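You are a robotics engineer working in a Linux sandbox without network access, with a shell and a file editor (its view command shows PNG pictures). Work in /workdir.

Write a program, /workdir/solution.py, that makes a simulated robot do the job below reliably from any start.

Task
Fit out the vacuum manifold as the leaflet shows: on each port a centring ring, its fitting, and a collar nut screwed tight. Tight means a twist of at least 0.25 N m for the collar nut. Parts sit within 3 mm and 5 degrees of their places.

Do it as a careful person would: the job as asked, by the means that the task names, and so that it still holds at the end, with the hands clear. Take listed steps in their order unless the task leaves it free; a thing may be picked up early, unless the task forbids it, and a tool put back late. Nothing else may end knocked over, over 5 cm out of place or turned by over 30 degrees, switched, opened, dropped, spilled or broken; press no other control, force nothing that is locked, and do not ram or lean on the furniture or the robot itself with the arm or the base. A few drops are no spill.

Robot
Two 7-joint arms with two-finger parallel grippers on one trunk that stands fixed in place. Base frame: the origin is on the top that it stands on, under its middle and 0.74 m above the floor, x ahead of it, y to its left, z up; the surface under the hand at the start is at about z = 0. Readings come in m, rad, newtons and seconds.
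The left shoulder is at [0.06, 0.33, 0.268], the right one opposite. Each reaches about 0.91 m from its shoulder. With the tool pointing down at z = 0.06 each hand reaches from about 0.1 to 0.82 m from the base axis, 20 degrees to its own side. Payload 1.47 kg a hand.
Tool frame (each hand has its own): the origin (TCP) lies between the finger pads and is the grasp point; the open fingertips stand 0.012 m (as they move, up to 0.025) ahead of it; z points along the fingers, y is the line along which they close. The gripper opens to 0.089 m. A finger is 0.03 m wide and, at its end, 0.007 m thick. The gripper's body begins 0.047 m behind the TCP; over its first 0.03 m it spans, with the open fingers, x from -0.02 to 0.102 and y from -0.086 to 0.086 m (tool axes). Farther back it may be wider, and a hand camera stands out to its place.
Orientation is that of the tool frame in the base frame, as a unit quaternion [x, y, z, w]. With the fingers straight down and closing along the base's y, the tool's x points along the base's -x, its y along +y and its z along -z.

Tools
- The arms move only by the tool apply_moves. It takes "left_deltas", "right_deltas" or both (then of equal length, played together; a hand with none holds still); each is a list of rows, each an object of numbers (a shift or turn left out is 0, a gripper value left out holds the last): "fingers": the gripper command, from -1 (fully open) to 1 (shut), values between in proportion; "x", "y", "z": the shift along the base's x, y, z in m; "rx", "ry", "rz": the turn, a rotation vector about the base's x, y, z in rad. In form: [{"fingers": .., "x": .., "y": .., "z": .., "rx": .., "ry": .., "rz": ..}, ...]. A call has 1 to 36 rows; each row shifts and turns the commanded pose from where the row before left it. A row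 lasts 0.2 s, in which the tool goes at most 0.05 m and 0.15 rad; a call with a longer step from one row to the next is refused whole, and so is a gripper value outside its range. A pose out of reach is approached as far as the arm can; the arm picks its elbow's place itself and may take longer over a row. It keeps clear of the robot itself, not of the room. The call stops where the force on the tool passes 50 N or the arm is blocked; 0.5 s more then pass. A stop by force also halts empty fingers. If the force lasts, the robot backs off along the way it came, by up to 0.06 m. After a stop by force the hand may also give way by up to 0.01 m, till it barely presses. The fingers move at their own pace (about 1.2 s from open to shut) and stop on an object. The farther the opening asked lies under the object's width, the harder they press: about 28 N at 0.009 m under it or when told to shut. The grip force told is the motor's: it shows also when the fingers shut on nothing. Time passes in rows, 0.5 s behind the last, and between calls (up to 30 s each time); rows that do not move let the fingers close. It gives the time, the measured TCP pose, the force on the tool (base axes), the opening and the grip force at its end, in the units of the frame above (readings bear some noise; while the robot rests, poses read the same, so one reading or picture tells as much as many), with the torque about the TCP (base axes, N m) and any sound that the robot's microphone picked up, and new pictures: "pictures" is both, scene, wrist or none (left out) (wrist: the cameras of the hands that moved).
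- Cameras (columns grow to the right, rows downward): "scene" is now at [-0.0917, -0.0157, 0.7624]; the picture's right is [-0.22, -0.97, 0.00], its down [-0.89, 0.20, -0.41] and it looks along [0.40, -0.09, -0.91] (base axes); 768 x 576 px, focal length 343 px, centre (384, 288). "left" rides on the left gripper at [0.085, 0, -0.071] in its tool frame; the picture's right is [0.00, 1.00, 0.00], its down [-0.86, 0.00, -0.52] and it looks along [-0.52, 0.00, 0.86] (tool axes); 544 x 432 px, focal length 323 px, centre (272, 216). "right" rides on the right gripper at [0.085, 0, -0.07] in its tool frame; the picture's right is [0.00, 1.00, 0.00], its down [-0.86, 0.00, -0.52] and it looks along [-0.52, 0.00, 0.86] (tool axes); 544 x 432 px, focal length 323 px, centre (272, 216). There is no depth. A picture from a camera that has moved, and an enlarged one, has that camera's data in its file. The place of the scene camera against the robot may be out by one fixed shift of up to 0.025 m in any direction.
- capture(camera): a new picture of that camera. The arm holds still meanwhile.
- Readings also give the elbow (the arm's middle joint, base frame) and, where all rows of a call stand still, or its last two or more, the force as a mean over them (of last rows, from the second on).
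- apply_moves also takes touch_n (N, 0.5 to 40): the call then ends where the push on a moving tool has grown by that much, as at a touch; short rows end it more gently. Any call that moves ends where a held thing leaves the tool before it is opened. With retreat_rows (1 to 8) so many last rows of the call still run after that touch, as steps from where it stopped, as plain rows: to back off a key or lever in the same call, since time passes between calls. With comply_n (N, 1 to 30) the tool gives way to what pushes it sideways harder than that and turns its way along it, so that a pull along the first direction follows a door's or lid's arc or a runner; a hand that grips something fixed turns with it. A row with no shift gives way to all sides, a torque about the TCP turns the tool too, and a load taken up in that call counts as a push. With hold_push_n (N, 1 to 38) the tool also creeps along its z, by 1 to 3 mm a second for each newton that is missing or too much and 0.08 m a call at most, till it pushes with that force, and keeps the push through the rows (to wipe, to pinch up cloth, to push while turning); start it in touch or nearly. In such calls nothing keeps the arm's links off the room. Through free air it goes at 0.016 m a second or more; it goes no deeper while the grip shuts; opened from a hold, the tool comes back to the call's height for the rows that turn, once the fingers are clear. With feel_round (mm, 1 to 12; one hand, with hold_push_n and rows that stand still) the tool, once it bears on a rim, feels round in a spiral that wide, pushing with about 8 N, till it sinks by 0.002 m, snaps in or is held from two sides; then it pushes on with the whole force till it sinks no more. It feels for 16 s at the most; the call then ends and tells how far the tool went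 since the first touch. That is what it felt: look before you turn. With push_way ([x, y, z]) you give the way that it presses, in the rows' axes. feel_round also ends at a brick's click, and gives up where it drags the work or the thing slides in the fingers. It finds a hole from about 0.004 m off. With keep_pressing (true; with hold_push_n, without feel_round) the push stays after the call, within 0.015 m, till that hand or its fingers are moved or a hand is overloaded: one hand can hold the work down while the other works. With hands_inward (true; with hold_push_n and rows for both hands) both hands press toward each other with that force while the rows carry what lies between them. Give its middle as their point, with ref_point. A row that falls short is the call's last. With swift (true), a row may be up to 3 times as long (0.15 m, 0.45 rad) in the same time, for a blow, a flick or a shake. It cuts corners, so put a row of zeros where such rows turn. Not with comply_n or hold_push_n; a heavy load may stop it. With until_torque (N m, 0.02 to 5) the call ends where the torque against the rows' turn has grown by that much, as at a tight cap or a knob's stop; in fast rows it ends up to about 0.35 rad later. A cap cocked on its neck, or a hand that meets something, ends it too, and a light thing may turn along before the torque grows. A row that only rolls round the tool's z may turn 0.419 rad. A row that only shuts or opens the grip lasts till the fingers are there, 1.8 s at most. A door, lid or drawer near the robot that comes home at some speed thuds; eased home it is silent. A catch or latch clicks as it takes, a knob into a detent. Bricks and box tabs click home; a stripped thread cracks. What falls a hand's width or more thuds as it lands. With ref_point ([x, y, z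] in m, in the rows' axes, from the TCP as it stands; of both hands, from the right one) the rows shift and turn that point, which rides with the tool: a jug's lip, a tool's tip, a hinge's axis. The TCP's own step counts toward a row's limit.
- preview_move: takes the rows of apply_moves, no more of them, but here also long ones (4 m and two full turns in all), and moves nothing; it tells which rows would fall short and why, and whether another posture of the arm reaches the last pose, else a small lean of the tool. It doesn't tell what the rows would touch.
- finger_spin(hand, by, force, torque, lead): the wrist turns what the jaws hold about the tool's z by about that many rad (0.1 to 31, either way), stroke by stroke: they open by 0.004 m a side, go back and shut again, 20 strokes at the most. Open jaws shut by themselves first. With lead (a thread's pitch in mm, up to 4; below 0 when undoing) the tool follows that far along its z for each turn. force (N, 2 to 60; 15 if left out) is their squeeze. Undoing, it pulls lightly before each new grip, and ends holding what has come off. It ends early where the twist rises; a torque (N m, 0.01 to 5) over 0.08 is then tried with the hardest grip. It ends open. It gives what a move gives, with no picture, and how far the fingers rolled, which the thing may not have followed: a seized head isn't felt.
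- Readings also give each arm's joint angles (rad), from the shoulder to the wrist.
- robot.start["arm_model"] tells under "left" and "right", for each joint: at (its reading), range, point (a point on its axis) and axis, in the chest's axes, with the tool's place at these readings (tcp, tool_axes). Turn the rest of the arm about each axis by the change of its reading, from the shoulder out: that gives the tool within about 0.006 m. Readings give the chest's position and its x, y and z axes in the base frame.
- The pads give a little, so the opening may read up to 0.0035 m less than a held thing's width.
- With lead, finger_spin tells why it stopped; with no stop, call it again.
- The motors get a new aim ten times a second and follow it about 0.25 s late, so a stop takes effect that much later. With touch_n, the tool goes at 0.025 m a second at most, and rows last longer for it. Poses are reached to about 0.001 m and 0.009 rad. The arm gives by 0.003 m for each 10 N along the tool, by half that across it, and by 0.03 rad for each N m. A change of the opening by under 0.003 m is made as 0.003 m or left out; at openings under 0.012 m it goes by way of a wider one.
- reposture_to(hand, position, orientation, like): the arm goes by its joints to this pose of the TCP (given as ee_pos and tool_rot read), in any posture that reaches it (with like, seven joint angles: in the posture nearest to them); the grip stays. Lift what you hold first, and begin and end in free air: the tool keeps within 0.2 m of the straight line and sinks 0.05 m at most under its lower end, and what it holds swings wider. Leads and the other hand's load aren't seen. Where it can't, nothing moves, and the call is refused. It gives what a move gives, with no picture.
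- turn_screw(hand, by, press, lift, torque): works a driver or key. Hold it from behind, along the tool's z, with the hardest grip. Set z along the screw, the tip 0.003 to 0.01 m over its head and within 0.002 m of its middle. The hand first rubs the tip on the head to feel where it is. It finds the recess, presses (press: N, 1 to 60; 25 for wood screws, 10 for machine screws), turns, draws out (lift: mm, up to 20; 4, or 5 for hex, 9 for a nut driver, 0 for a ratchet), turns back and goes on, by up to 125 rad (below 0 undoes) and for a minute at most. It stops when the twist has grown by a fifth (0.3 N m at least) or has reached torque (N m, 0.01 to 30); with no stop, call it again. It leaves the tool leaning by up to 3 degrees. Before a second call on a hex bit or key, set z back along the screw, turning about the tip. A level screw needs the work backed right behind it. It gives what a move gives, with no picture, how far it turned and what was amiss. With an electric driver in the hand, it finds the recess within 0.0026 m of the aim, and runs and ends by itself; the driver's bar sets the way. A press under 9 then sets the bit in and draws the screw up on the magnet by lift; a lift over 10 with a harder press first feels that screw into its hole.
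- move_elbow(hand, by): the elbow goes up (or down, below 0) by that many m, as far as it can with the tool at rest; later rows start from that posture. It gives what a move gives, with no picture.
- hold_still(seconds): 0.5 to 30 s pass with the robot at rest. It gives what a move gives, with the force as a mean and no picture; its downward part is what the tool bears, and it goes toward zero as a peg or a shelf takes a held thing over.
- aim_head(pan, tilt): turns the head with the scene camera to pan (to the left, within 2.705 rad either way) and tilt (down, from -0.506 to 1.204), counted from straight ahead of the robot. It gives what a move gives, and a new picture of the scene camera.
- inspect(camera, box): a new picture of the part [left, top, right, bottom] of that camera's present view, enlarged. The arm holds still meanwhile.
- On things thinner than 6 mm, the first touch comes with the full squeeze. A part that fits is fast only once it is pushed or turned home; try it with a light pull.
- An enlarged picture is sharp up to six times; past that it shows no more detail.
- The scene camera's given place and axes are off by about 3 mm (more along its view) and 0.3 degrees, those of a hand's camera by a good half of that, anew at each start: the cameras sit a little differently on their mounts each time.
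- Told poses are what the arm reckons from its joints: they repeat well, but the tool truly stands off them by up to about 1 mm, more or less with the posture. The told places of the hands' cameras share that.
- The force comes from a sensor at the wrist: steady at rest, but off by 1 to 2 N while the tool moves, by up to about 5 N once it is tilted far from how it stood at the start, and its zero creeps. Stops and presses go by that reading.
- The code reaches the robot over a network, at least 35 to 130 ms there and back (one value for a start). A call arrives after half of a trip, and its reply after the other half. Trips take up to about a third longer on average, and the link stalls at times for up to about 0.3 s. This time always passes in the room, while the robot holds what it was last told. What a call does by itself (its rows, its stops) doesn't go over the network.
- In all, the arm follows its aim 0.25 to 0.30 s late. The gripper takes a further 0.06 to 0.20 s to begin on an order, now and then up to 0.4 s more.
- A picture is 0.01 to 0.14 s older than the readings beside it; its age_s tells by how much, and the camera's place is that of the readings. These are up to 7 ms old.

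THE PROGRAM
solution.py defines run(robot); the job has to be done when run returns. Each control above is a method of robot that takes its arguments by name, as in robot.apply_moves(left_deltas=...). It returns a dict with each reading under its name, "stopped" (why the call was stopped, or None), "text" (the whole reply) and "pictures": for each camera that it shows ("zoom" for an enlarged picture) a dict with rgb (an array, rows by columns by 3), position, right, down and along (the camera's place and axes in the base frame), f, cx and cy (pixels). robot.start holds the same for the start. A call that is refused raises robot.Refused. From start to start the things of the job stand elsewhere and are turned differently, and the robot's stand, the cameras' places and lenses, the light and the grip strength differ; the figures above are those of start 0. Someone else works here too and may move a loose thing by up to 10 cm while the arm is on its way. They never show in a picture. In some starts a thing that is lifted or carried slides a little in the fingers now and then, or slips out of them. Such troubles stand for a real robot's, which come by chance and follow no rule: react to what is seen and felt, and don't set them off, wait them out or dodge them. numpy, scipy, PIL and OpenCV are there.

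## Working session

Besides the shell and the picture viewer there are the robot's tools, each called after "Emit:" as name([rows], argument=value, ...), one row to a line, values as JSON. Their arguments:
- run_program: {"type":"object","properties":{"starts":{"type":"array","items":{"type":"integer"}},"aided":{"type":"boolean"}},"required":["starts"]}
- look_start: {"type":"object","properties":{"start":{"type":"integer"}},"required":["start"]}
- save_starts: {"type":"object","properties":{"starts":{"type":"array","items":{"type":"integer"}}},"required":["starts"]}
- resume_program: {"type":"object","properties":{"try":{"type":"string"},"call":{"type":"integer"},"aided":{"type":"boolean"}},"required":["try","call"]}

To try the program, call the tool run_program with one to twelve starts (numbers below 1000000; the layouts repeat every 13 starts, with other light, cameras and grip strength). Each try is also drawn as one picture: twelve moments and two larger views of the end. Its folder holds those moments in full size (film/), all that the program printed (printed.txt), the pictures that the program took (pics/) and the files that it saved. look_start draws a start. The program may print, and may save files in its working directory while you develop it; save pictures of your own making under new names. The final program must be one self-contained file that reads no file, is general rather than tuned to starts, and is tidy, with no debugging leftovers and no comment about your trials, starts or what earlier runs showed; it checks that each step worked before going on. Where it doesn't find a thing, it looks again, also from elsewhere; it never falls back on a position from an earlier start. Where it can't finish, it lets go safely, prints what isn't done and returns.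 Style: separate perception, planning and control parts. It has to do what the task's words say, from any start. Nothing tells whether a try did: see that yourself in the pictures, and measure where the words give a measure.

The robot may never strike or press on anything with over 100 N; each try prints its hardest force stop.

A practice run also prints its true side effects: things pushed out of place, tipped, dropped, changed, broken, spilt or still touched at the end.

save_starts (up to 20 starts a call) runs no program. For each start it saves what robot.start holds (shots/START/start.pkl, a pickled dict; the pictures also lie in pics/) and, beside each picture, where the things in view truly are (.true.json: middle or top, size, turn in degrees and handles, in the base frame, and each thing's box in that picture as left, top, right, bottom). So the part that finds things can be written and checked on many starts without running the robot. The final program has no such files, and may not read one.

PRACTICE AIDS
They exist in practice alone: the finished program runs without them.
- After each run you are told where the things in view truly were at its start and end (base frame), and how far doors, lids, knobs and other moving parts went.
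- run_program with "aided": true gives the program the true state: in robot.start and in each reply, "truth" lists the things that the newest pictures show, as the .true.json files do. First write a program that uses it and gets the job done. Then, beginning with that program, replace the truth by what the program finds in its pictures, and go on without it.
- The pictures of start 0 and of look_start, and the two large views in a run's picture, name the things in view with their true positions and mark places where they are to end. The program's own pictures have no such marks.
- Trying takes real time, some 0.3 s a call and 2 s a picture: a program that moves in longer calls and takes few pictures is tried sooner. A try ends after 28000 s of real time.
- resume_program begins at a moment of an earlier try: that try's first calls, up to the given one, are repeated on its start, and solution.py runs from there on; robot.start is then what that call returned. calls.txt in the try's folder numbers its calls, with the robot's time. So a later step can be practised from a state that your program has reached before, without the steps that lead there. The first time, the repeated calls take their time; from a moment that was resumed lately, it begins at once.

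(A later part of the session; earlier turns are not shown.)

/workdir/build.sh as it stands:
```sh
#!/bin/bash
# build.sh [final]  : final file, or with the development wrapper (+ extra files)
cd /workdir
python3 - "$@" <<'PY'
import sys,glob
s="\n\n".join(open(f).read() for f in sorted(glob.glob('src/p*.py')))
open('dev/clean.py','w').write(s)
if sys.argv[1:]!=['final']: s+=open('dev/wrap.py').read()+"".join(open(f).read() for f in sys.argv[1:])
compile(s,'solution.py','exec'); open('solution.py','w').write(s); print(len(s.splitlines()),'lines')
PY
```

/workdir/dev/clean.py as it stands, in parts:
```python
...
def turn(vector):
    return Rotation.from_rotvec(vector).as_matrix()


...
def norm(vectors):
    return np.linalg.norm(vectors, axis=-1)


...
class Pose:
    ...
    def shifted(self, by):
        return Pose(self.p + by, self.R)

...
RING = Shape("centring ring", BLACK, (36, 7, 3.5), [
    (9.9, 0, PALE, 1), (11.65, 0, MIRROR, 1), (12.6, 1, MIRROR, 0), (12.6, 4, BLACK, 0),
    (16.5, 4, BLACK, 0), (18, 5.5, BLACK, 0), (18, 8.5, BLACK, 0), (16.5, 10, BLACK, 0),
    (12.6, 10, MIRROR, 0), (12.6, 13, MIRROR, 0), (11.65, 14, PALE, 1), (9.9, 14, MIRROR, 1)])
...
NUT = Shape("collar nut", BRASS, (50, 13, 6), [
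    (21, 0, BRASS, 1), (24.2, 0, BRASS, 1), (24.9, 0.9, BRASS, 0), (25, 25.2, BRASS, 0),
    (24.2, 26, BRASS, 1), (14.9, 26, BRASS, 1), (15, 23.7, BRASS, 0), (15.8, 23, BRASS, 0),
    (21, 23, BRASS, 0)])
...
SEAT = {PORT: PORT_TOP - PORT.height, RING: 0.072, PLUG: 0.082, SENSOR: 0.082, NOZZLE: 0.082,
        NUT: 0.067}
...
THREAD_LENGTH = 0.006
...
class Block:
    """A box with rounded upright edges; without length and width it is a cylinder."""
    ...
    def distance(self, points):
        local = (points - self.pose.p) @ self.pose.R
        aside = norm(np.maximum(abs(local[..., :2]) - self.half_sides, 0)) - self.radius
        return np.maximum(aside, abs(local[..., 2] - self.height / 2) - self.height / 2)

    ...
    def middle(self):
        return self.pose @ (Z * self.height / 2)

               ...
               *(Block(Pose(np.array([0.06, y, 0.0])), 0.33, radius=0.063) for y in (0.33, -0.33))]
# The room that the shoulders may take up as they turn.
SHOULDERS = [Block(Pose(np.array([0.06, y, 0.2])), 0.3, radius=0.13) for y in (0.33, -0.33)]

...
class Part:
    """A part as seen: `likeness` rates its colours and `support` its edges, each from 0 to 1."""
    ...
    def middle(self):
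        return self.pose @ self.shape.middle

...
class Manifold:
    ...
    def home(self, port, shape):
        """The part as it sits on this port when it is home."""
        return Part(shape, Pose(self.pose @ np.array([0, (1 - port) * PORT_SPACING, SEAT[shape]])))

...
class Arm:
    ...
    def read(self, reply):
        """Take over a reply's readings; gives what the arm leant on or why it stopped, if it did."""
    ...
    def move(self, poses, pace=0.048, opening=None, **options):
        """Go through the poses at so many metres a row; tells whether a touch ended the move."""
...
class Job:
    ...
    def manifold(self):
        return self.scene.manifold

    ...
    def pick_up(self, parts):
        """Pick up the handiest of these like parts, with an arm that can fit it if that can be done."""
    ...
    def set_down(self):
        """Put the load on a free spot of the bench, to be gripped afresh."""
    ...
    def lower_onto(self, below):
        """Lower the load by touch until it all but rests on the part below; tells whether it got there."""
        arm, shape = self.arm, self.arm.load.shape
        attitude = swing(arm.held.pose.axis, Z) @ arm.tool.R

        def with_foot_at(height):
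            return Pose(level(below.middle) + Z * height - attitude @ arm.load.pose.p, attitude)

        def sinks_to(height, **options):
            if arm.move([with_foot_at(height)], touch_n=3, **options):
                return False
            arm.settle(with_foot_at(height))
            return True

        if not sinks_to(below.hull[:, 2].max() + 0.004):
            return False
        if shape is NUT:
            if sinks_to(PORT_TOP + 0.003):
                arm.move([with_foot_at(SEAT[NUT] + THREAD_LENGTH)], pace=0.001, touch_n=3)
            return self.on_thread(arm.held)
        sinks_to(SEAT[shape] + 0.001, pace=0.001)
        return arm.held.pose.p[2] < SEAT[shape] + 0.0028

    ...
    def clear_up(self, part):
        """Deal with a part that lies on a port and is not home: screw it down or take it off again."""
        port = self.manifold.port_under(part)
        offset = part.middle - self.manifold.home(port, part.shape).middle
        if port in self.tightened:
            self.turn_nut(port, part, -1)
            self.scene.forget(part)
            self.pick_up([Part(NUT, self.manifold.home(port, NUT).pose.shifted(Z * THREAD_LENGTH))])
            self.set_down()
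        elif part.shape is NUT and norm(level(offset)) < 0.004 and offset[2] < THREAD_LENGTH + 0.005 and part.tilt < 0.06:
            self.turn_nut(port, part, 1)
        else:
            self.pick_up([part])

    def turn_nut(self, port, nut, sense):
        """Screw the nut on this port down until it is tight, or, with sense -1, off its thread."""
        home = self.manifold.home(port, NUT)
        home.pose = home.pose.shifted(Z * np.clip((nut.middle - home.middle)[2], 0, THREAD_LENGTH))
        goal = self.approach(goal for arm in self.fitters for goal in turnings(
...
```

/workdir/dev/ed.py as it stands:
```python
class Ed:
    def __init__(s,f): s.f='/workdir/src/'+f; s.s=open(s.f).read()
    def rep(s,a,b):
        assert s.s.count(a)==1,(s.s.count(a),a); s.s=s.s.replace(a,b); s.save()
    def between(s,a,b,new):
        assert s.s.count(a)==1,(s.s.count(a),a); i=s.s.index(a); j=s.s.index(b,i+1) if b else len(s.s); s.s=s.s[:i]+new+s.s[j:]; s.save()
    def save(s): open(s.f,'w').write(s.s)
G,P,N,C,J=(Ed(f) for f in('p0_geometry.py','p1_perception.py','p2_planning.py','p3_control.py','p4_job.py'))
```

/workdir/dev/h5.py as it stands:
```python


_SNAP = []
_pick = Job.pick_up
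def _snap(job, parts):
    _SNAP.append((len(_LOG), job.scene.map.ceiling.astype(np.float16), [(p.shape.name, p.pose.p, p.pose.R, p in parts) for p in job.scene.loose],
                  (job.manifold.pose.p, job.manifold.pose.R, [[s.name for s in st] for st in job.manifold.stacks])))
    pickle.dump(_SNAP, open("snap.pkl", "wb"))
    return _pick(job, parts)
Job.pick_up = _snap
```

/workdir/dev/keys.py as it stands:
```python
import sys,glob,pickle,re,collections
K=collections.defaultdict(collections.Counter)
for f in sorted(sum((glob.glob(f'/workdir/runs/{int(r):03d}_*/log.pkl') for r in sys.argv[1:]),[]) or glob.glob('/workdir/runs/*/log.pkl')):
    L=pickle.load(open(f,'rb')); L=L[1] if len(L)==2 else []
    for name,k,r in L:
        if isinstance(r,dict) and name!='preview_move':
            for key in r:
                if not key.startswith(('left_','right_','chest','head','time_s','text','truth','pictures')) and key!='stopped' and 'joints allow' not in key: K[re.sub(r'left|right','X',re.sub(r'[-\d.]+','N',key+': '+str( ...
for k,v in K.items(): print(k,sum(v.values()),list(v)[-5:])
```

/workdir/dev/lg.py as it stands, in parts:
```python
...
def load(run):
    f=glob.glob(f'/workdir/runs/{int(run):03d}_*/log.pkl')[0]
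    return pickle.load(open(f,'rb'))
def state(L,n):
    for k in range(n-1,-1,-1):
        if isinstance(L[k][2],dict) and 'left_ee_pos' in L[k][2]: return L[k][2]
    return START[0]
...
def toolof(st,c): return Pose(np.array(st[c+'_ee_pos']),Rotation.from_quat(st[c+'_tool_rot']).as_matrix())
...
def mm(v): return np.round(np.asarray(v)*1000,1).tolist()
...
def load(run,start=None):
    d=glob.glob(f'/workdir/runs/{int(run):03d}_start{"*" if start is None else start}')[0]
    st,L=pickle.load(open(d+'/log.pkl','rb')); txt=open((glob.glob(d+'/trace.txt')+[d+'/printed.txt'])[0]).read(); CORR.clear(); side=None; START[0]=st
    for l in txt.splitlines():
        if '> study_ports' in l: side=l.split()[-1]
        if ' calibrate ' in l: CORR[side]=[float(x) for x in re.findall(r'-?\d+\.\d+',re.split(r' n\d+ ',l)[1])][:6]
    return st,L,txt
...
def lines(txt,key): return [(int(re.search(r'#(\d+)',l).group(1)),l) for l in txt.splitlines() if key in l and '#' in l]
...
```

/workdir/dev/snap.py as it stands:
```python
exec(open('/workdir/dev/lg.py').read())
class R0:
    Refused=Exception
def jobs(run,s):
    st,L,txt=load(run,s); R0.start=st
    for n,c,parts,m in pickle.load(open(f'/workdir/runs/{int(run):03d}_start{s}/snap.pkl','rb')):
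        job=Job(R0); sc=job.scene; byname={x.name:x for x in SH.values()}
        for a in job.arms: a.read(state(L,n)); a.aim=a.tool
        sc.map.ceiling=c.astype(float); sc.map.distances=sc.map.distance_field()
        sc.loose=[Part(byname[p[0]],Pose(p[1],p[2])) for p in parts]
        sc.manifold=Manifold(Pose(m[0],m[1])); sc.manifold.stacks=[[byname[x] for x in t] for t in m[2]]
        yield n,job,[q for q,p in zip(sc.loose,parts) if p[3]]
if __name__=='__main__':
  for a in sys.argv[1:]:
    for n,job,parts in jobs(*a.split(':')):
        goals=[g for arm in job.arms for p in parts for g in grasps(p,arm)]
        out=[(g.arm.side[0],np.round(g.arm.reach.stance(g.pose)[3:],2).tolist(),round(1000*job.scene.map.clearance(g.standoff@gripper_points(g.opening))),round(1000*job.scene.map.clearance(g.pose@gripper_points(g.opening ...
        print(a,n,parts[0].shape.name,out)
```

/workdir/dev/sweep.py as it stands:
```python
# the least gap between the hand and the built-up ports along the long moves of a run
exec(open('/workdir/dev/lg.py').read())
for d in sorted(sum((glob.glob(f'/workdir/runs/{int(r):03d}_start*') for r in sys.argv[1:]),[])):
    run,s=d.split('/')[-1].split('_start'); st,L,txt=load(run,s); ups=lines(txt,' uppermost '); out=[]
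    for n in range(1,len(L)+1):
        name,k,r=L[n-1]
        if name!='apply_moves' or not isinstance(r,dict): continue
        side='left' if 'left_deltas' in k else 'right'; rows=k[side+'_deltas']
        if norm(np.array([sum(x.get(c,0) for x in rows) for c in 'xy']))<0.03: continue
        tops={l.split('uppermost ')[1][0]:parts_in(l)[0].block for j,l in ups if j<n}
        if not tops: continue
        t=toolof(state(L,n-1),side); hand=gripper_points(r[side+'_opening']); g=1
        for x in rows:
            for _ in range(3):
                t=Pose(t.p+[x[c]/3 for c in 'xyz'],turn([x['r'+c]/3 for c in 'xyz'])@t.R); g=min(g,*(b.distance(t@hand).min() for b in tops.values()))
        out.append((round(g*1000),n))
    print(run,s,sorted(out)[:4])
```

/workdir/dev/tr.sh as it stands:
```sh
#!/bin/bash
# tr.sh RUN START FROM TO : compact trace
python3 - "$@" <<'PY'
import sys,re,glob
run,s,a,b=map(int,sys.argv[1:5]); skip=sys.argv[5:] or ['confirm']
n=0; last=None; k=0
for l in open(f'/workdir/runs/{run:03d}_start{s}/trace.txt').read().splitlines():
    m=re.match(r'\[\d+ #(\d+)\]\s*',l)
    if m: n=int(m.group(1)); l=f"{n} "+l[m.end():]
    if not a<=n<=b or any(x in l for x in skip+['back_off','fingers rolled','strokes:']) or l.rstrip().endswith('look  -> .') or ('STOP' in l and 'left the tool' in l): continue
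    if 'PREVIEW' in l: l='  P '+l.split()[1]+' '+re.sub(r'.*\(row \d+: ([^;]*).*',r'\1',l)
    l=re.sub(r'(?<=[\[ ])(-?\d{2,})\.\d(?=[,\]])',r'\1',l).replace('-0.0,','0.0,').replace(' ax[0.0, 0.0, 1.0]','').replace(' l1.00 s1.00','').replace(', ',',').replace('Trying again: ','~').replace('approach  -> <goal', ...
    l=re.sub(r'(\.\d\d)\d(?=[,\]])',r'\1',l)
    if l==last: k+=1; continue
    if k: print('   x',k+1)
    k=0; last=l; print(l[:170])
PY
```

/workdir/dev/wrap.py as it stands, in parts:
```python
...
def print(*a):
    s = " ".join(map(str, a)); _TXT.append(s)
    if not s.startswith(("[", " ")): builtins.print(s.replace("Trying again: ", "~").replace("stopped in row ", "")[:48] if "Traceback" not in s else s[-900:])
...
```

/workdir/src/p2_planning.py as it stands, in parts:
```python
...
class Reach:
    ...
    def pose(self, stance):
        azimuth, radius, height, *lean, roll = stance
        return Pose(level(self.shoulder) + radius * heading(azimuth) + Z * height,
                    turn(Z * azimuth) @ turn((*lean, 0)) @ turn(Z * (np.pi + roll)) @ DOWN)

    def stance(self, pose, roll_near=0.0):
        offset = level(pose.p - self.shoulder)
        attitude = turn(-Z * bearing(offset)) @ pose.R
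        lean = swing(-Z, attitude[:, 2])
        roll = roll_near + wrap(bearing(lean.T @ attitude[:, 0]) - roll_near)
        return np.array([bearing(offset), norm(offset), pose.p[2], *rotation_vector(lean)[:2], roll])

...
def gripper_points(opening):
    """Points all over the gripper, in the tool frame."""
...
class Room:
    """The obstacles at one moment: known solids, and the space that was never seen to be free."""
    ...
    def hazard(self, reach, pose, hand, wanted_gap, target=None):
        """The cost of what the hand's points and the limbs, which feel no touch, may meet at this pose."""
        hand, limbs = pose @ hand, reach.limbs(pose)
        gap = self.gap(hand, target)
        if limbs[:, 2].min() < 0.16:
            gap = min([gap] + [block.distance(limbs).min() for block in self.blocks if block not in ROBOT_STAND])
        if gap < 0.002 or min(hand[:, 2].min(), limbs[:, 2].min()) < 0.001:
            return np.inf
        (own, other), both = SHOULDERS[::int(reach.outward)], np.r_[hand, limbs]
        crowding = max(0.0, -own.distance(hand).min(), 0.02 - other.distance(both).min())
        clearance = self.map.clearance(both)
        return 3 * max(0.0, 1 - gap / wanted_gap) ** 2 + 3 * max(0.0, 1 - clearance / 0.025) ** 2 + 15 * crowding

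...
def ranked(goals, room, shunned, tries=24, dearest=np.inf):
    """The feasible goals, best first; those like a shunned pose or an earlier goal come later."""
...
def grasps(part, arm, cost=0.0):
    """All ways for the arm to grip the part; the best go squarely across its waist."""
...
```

```bash
cd /workdir && cat > /tmp/e.py <<'E'
exec(open('/workdir/dev/ed.py').read())
J.rep("""        def sinks_to(height, **options):
            if arm.move([with_foot_at(height)], touch_n=3, **options):""","""        def sinks_to(height):
            if arm.move([with_foot_at(height)], touch_n=3):""")
J.rep("""        sinks_to(SEAT[shape] + 0.001, pace=0.001)
""","""        arm.move([with_foot_at(SEAT[shape] + 0.001)], pace=0.001, touch_n=3)
""")
J.rep("""            self.pick_up([part])

""","""            self.pick_up([part])
            if part.shape is not RING:  # what lay under it may be askew too
                self.unchecked.add(port)
                self.set_down()

""")
J.rep("""            self.pick_up([Part(NUT, self.manifold.home(port, NUT).pose.shifted(Z * THREAD_LENGTH))])""","""            self.pick_up([Part(NUT, self.manifold.home(port, NUT).pose.shifted(Z * THREAD_LENGTH))])""")
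N.rep("return 3 * max(0.0, 1 - gap / wanted_gap) ** 2 + 3 *","return (max(0.0, wanted_gap - gap) / 0.0075) ** 2 + 3 *")
E
python3 /tmp/e.py && bash build.sh dev/h5.py
```

```text
1933 lines
```

Emit:
run_program(starts=[54,57,55,66], aided=true)

```text
start 54: the program ran to its end; ended at 823 s after 352 calls; force stops 0; side effects: none; picture: runs/035_start54/film.png
truly, at the start (base frame, m): centring ring middle [0.159, -0.016, 0.007], turned 81.0 degrees; vent plug middle [0.358, -0.2, 0.024], turned -53.0 degrees; centring ring middle [0.388, -0.073, 0.007], turned 118.0 degrees; vacuum sensor middle [0.378, 0.12, 0.026], turned 99.0 degrees; centring ring middle [0.22, 0.058, 0.007], turned 129.0 degrees; hose nozzle middle [0.299, 0.087, 0.024], turned -24.0 degrees; collar nut middle [0.333, -0.286, 0.013], turned -121.0 degrees; collar nut middle [0.397, -0.404, 0.013], turned -168.0 degrees; collar nut middle [0.146, -0.154, 0.013], turned 77.0 degrees; leaflet middle [0.572, -0.138, 0.133], turned -97.0 degrees; paddle stirrer middle [0.475, -0.615, 0.09], turned -90.0 degrees; gland cap middle [0.3, -0.63, 0.007], turned -90.0 degrees; head plate middle [0.152, -0.645, 0.022], turned 90.0 degrees; scrap tray middle [0.29, 0.237, 0.018], turned -90.0 degrees; leaflet middle [0.624, -0.775, 0.133], turned -90.0 degrees; leaflet middle [0.539, 0.422, 0.133], turned -90.0 degrees
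truly, at the end (base frame, m): vent plug middle [0.26, -0.068, 0.106], turned -54.0 degrees; vacuum sensor middle [0.261, -0.158, 0.108], turned 68.0 degrees; hose nozzle middle [0.26, -0.249, 0.106], turned -56.0 degrees; collar nut middle [0.26, -0.158, 0.08], turned -119.0 degrees; collar nut middle [0.26, -0.068, 0.08], turned -129.0 degrees; collar nut middle [0.26, -0.248, 0.08], turned 163.0 degrees; stirrer gland middle [0.262, -0.519, 0.077], turned -90.0 degrees; stem thermometer middle [0.2, -0.519, 0.049], turned -90.0 degrees; hand nut middle [0.26, 0.468, 0.084], turned -90.0 degrees; thermometer pocket middle [0.138, -0.519, 0.05], turned -90.0 degrees; pump cover middle [0.26, 0.422, 0.077], turned -90.0 degrees; bearing plate middle [0.26, 0.422, 0.061], turned -90.0 degrees; hand nut middle [0.26, 0.376, 0.084], turned -90.0 degrees; wear plate middle [0.26, 0.422, 0.052], turned -90.0 degrees; gland cap middle [0.3, -0.63, 0.007], turned -90.0 degrees; head plate middle [0.152, -0.645, 0.022], turned 90.0 degrees
~4 (left hand): the held thing left the tool; th
~9 (left hand): the arm was blocked (arm near th
~5 (left hand): the held thing left the tool; th
~29 (left hand): the arm was blocked (arm near t
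~5 (left hand): the held thing left the tool; th
~the collar nut is no longer where it was.
The manifold is fitted out.
sim 822.9 real 718 cpu 74 calls 352 pics 85

start 57: the program ran to its end; ended at 978 s after 402 calls; force stops 0; side effects: none; picture: runs/035_start57/film.png
truly, at the start (base frame, m): centring ring middle [0.188, 0.211, 0.007], turned -29.0 degrees; vent plug middle [0.27, 0.141, 0.024], turned 60.0 degrees; centring ring middle [0.096, -0.056, 0.007], turned 180.0 degrees; vacuum sensor middle [0.355, -0.04, 0.026], turned -50.0 degrees; centring ring middle [0.158, -0.001, 0.007], turned 144.0 degrees; hose nozzle middle [0.362, 0.158, 0.024], turned 67.0 degrees; collar nut middle [0.157, -0.258, 0.013], turned -28.0 degrees; collar nut middle [0.402, -0.295, 0.013], turned -176.0 degrees; collar nut middle [0.371, -0.113, 0.013], turned -18.0 degrees; stirrer gland middle [0.262, -0.469, 0.077], turned -90.0 degrees; leaflet middle [0.587, -0.087, 0.133], turned -95.0 degrees; stem thermometer middle [0.2, -0.469, 0.049], turned -90.0 degrees; scrap tray middle [0.29, 0.287, 0.018], turned -90.0 degrees; paddle stirrer middle [0.475, -0.565, 0.09], turned -90.0 degrees
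truly, at the end (base frame, m): vent plug middle [0.26, -0.018, 0.106], turned 51.0 degrees; vacuum sensor middle [0.26, -0.108, 0.108], turned -51.0 degrees; hose nozzle middle [0.261, -0.197, 0.106], turned 45.0 degrees; collar nut middle [0.26, -0.198, 0.08], turned -32.0 degrees; collar nut middle [0.26, -0.108, 0.08], turned -174.0 degrees; collar nut middle [0.26, -0.018, 0.08], turned -13.0 degrees; hand nut middle [0.26, 0.518, 0.084], turned -90.0 degrees; stirrer gland middle [0.262, -0.469, 0.077], turned -90.0 degrees; stem thermometer middle [0.2, -0.469, 0.049], turned -90.0 degrees; pump cover middle [0.26, 0.472, 0.077], turned -90.0 degrees; hand nut middle [0.26, 0.426, 0.084], turned -90.0 degrees; bearing plate middle [0.26, 0.472, 0.061], turned -90.0 degrees; wear plate middle [0.26, 0.472, 0.052], turned -90.0 degrees; thermometer pocket middle [0.138, -0.469, 0.05], turned -90.0 degrees; glass kettle middle [0.303, -0.725, 0.07], turned -90.0 degrees; gland cap middle [0.3, -0.58, 0.007], turned -90.0 degrees
~the fingers did not get hold of the centring ri
~the centring ring is no longer where it was.
~the left arm fell short of its goal.
The manifold is fitted out.
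sim 978.0 real 817 cpu 141 calls 402 pics 83

start 55: the program ran to its end; ended at 783 s after 303 calls; force stops 0; side effects: none; picture: runs/035_start55/film.png
truly, at the start (base frame, m): centring ring middle [0.372, -0.077, 0.007], turned 23.0 degrees; vent plug middle [0.172, -0.062, 0.024], turned -84.0 degrees; centring ring middle [0.451, 0.202, 0.007], turned 164.0 degrees; vacuum sensor middle [0.135, 0.168, 0.026], turned -121.0 degrees; centring ring middle [0.156, -0.164, 0.007], turned 140.0 degrees; hose nozzle middle [0.226, 0.068, 0.024], turned -5.0 degrees; collar nut middle [0.337, 0.097, 0.013], turned 81.0 degrees; collar nut middle [0.36, -0.25, 0.013], turned 128.0 degrees; collar nut middle [0.377, -0.165, 0.013], turned -161.0 degrees; leaflet middle [0.588, -0.131, 0.133], turned -87.0 degrees; scrap tray middle [0.29, 0.287, 0.018], turned -90.0 degrees; stirrer gland middle [0.262, -0.469, 0.077], turned -90.0 degrees; stem thermometer middle [0.2, -0.469, 0.049], turned -90.0 degrees; hand nut middle [0.26, 0.426, 0.084], turned -90.0 degrees; paddle stirrer middle [0.475, -0.565, 0.09], turned -90.0 degrees
truly, at the end (base frame, m): vent plug middle [0.26, -0.018, 0.106], turned -76.0 degrees; vacuum sensor middle [0.26, -0.108, 0.108], turned -153.0 degrees; hose nozzle middle [0.259, -0.197, 0.106], turned -34.0 degrees; collar nut middle [0.26, -0.108, 0.08], turned 48.0 degrees; collar nut middle [0.26, -0.198, 0.08], turned -174.0 degrees; collar nut middle [0.26, -0.018, 0.08], turned 168.0 degrees; hand nut middle [0.26, 0.518, 0.084], turned -90.0 degrees; stirrer gland middle [0.262, -0.469, 0.077], turned -90.0 degrees; stem thermometer middle [0.2, -0.469, 0.049], turned -90.0 degrees; pump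 cover middle [0.26, 0.472, 0.077], turned -90.0 degrees; hand nut middle [0.26, 0.426, 0.084], turned -90.0 degrees; bearing plate middle [0.26, 0.472, 0.061], turned -90.0 degrees; wear plate middle [0.26, 0.472, 0.052], turned -90.0 degrees; thermometer pocket middle [0.138, -0.469, 0.05], turned -90.0 degrees; glass kettle middle [0.303, -0.725, 0.07], turned -90.0 degrees; gland cap middle [0.3, -0.58, 0.007], turned -90.0 degrees
~4 (left hand): the held thing left the tool; th
~the collar nut is no longer where it was.
The manifold is fitted out.
sim 782.8 real 644 cpu 78 calls 303 pics 69

start 66: the program ran to its end; ended at 778 s after 315 calls; force stops 0; side effects: none; picture: runs/035_start66/film.png
truly, at the start (base frame, m): centring ring middle [0.262, -0.199, 0.007], turned 146.0 degrees; vent plug middle [0.18, -0.326, 0.024], turned -93.0 degrees; centring ring middle [0.129, -0.119, 0.007], turned 113.0 degrees; vacuum sensor middle [0.435, -0.096, 0.026], turned 166.0 degrees; centring ring middle [0.367, -0.276, 0.007], turned -28.0 degrees; hose nozzle middle [0.136, -0.487, 0.024], turned 136.0 degrees; collar nut middle [0.363, -0.515, 0.013], turned -55.0 degrees; collar nut middle [0.118, -0.588, 0.013], turned 42.0 degrees; collar nut middle [0.391, -0.367, 0.013], turned 76.0 degrees; stem thermometer middle [0.2, -0.769, 0.049], turned -90.0 degrees; stirrer gland middle [0.262, -0.769, 0.077], turned -90.0 degrees; thermometer pocket middle [0.138, -0.769, 0.05], turned -90.0 degrees; head plate middle [0.152, -0.895, 0.022], turned 90.0 degrees; hand nut middle [0.26, 0.126, 0.084], turned -90.0 degrees; scrap tray middle [0.29, -0.013, 0.018], turned -90.0 degrees; gland cap middle [0.3, -0.88, 0.007], turned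 -90.0 degrees
truly, at the end (base frame, m): vent plug middle [0.261, -0.318, 0.106], turned -66.0 degrees; vacuum sensor middle [0.26, -0.408, 0.108], turned 116.0 degrees; centring ring middle [0.26, -0.317, 0.079], turned -40.0 degrees; hose nozzle middle [0.26, -0.497, 0.106], turned 156.0 degrees; collar nut middle [0.26, -0.408, 0.08], turned -58.0 degrees; collar nut middle [0.26, -0.318, 0.08], turned 61.0 degrees; collar nut middle [0.26, -0.498, 0.08], turned 65.0 degrees; hand nut middle [0.26, 0.218, 0.084], turned -90.0 degrees
~8 (right hand): the held thing left the tool; t
The manifold is fitted out.
sim 778.3 real 653 cpu 91 calls 315 pics 69
```

```bash
cd /workdir; python3 dev/sweep.py 35; python3 dev/keys.py 35 | grep -i "lean\|heard\|block"; bash dev/tr.sh 35 54 0 400 confirm find_held "  P " | grep -B3 -A3 "STOP.*blocked" | cut -c1-150; echo; bash dev/tr.sh 35 57 0 400 confirm find_held "  P " | grep -B3 -A1 "~the fingers\|fell short" | cut -c1-150;  cat > /tmp/a.py <<'E'
exec(open('/workdir/dev/lg.py').read())
st,L,txt=load(35,54)
for n,l in lines(txt,'blocked'):
    for j in (n-1,n):
        r=state(L,j); print(j,r['left_ee_pos'],r['left_joint angles'],r['left_elbow'],r['left_ft_force'],r['right_ee_pos'],r['right_elbow'],[k for k in r if len(k)>50])
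E
python3 /tmp/a.py
```

```text
035 54 [(22, 80), (22, 150), (22, 190), (22, 282)]
035 55 [(21, 214), (24, 129), (25, 182), (26, 205)]
035 57 [(17, 254), (20, 272), (24, 245), (24, 365)]
035 66 [(17, 108), (18, 116), (24, 191), (27, 220)]
stopped in row N (X hand): the arm was blocked (arm near the other arm); the commanded pose is now the measured one 2 ['35:54']
184 lower_onto <ring [260,-248,72] l0.82 s0.74> -> True tcp[259,-249,129] F[0.0,0.6,0.0] op0.0158 sq27.4 held<nozzle [260,-248,84] ax[0.00,0.00,1.0]>
187 uppermost 2 -> <nozzle [260,-249,83] ax[0.00,-0.00,1.0] l0.73 s0.87> home[260,-248]
187 > pick_up [<nut [398,-407,0.0] l0.94 s0.83>,<nut [334,-285,0.0] l0.87 s0.89>,<nut [146,-155,-0.0] l0.92 s0.86>]
190 STOP apply_moves stopped in row 9 (left hand): the arm was blocked (arm near the other arm)
~stopped in row 9 (left hand): the arm was blocked (arm near the other arm).
191 look  -> . -nozzle
191 > pick_up [<nut [398,-407,0.0] l0.94 s0.83>,<nut [334,-285,0.0] l0.87 s0.89>,<nut [146,-154,-0.0] l0.92 s0.86>]
--
274 spin right 25.0000 0.4500 -> True tcp[259,-157,95] F[0.0,-0.2,0.4] op0.0739 sq0.1
276 uppermost 1 -> <nut [260,-157,67] ax[-0.00,-0.00,1.0] l0.73 s0.84> home[260,-158]
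276 > pick_up [<nut [146,-154,-0.0] l0.92 s0.86>]
282 STOP apply_moves stopped in row 29 (left hand): the arm was blocked (arm near the other arm)
~stopped in row 29 (left hand): the arm was blocked (arm near the other arm).
284 look  -> . -nut
284 > pick_up [<nut [145,-155,-0.0] l0.92 s0.86>]

49 > pick_up [<ring [159,-2.9,0.0] l0.95 s0.92>,<ring [98,-57,0.0] l0.96 s0.96>,<ring [191,207,-0.0] l0.84 s0.96>]
51 go left [159,-2.9,27] st[-1.28,0.35,0.03,0.0,0.0,-1.16] c0.05> 
68 grip left <ring [158,-1.4,0.0] l0.95 s0.92> -> False tcp[158,-1.7,28] F[0.0,0.2,0.1] op0.0389 sq0.1
~the fingers did not get hold of the centring ring.
71 > pick_up [<ring [158,-2.2,0.0] l0.95 s0.92>,<ring [96,-56,0.0] l0.96 s0.96>,<ring [191,207,-0.0] l0.84 s0.96>]
--
339 > pick_up [<nut [156,-259,-0.0] l0.93 s0.85>]
346 go left [153,-258,31] st[-1.41,0.6,0.03,-0.24,0.08,1.24] c2.33>  cpu3.9
347 look  -> . -nut
~the left arm fell short of its goal.
351 > pick_up [<nut [157,-258,-0.0] l0.93 s0.85>]
189 [0.26, -0.2491, 0.1809] [1.155, 0.524, 0.106, 1.47, -0.056, 1.148, 0.054] [0.1319, 0.1519, 0.4959] [-0.3, 0.1, 0.1] [0.2464, -0.565, 0.3606] [-0.081, -0.304, 0.5289] ['left hand out of reach, approached as far as the arm can']
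190 [0.1626, -0.1513, 0.1817] [1.19, 0.122, 0.178, 2.035, -0.031, 0.986, 0.426] [0.084, 0.246, 0.553] [-0.2, 0.1, -0.1] [0.2464, -0.565, 0.3606] [-0.081, -0.304, 0.5289] []
281 [0.2464, 0.5652, 0.3599] [-0.419, -0.637, -0.321, 2.19, -0.192, 1.567, 1.023] [-0.069, 0.291, 0.533] [0.0, 0.1, -0.3] [0.2467, -0.565, 0.36] [-0.0871, -0.312, 0.5261] ['left hand out of reach, approached as far as the arm can']
282 [0.1457, -0.1557, 0.2972] [0.665, 0.077, 0.761, 1.773, -0.054, 1.325, 0.911] [0.0851, 0.2639, 0.557] [1.3, 0.4, -0.5] [0.2468, -0.5649, 0.36] [-0.0871, -0.312, 0.5261] []
```

```bash
cd /workdir && cat > /tmp/a.py <<'E'
exec(open('/workdir/dev/lg.py').read())
st,L,txt=load(35,54)
for n in (190,282):
    t=toolof(state(L,n),'left'); pts=t@gripper_points(0.064); d=norm(pts[:,:2]-(0.06,-0.33)); print(n,mm(pts[d.argmin()]),mm(gripper_points(0.064)[d.argmin()]),round(d.min(),3))
st,L,txt=load(35,57)
print([(L[n-1][0][:4],L[n-1][2].get('left_opening'),L[n-1][2].get('left_gripper_force'),'S'*bool(L[n-1][2]['stopped'])) for n in range(56,69)])
for n in (348,349,350):
    r=L[n-1][2]; print(n,r.get('left_ee_pos'),[r[k] for k in r if 'out of reach' in k])
E
python3 /tmp/a.py | tr -d "'"; bash dev/tr.sh 35 57 351 366 confirm find_held | cut -c1-120
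```

```text
190 [107.2, -207.0, 266.5] [14.0, 77.0, -85.0] 0.132
282 [119.1, -230.2, 381.4] [14.0, 77.0, -85.0] 0.116
[(appl, 0.0331, 1.9, S), (hold, 0.0403, 0.1, ), (appl, 0.0436, 0.0, ), (appl, 0.0302, 13.7, ), (hold, 0.032, 3.0, ), (appl, 0.0389, 0.2, ), (appl, 0.0331, 2.1, S), (hold, 0.0317, 0.0, ), (appl, 0.0389, 0.1, ), (appl, 0.0284, 18.0, ), (appl, 0.0331, 2.3, S), (hold, 0.0299, 15.6, ), (appl, 0.0389, 0.1, )]
348 [0.1699, -0.2604, 0.0932] []
349 [0.16, -0.2594, 0.0543] ["row 2 (row 2: the arm would meet the robots body; short by 0.024 m and 0.0 rad)"]
350 [0.1687, -0.2611, 0.0931] []
351 > pick_up [<nut [157,-258,-0.0] l0.93 s0.85>]
  P left the arm would meet the other arm
   x 2
356 go left [155,-261,31] st[-1.41,0.6,0.03,-0.16,-0.19,2.46] c2.02>  cpu4.8
362 grip left <nut [157,-258,-0.0] l0.93 s0.85> -> True tcp[155,-261,31] F[-1.0,0.2,0.1] op0.05 sq27.6 held<nut [157,-25
363 > set_down 
365 go left [127,-152,31] st[-1.43,0.49,0.03,-0.21,-0.13,2.13] c-0.64> 
```

```bash
cd /workdir && cat > /tmp/a.py <<'E'
import sys; sys.argv=['x']
exec(open('/workdir/dev/snap.py').read())
for run,s in ((35,54),(35,57),(34,58),(35,66),(33,48),(34,102)):
  for n,job,parts in jobs(run,s):
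    parts=[p for p in parts if min(norm(p.middle[:2]-(0.06,y)) for y in (.33,-.33))<0.22]
    for p in parts:
      key=(s,tuple(np.round(p.middle[:2]*30)))
      if key in globals().setdefault('seen',set()): continue
      seen.add(key); room=Room(job.scene)
      for g in ranked([g for arm in job.arms for g in grasps(p,arm)],room,[],tries=1):
        pts=g.pose@gripper_points(g.opening); d=min(norm(pts[:,:2]-(0.06,y)).min() for y in (.33,-.33))
        print(s,p.shape.name[-4:],[round(1000*c) for c in p.middle[:2]],g.arm.side[0],np.round(g.arm.reach.stance(g.pose)[3:],1).tolist(),round(1000*d))
E
python3 /tmp/a.py > /tmp/o1; cat > /tmp/e.py <<'E'
exec(open('/workdir/dev/ed.py').read())
G.rep("""# The room that the shoulders may take up as they turn.
SHOULDERS = [Block(Pose(np.array([0.06, y, 0.2])), 0.3, radius=0.13)""","""# The room that the shoulders may take up or overhang as they turn.
SHOULDERS = [Block(Pose(np.array([0.06, y, -0.1])), 0.7, radius=0.13)""")
N.rep("0.02 - other.distance(both).min())","0.03 - other.distance(both).min())")
E
python3 /tmp/e.py && bash build.sh dev/h5.py && python3 /tmp/a.py > /tmp/o2; paste /tmp/o1 <(cut -d']' -f2- /tmp/o2) | sed 's/, /,/g;s/-0.0/0/g;s/0\.0/0/g'
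```

```text
1933 lines
54  nut [146,-155] l [0,0,0.9] 118	 r [0,0,-0.1] 137
54  nut [153,-146] l [0,0,0.7] 128	 r [0,0,-2.0] 131
57 ring [192,207] r [0,-0.1,0.1] 117	 r [-0.1,0,1.8] 105
57 ring [141,247] r [0.2,-0.2,-2.3] 77	 r [0.2,-0.2,-2.3] 77
57 ring [130,-140] l [0,0,1.1] 130	 l [0,0,1.9] 143
57 ring [141,150] r [0,0,-1.1] 125	 r [0,0,-1.9] 138
57  nut [157,-259] l [-0.2,0.1,1.2] 74	 l [-0.2,0.1,1.2] 74
57  nut [130,-151] l [0,0,-2.1] 116	 l [0,0,2.1] 131
58 ring [93,121] r [0,0,-1.5] 139	 r [0,0,-2.2] 152
58 zzle [80,-158] l [0,0,-1.8] 109	 l [0,0,0.7] 112
58  nut [245,-364] r [0,0,0] 130	 r [0,0,0] 130
66 plug [179,-325] l [-0.2,-0.1,2.1] 73	 l [-0.2,-0.1,2.1] 73
66 zzle [136,-487] r [0,0.1,-0.1] 122	 r [0,0.1,0.1] 122
48 ring [135,-180] l [0,0,-2.1] 95	 l [0,0,-1.5] 106
48  nut [257,-319] r [0,0,-1.1] 124	 r [0,0,-0.9] 132
102 nsor [191,183] r [0,0,-1.5] 139	 r [0,0,-1.5] 139
102  nut [213,-320] l [0,0,1.3] 95	 l [0,0,-0.9] 93
```

```bash
cd /workdir && bash build.sh final && cp solution.py dev/final_v3.py && wc -l solution.py && python3 -c "import ast,sys;ast.parse(open('solution.py').read());print('ok')" && grep -n -i -E "open\(|pickle|truth|debug|trial|start [0-9]" solution.py | head -20
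```

```text
1854 lines
1854 solution.py
ok
```

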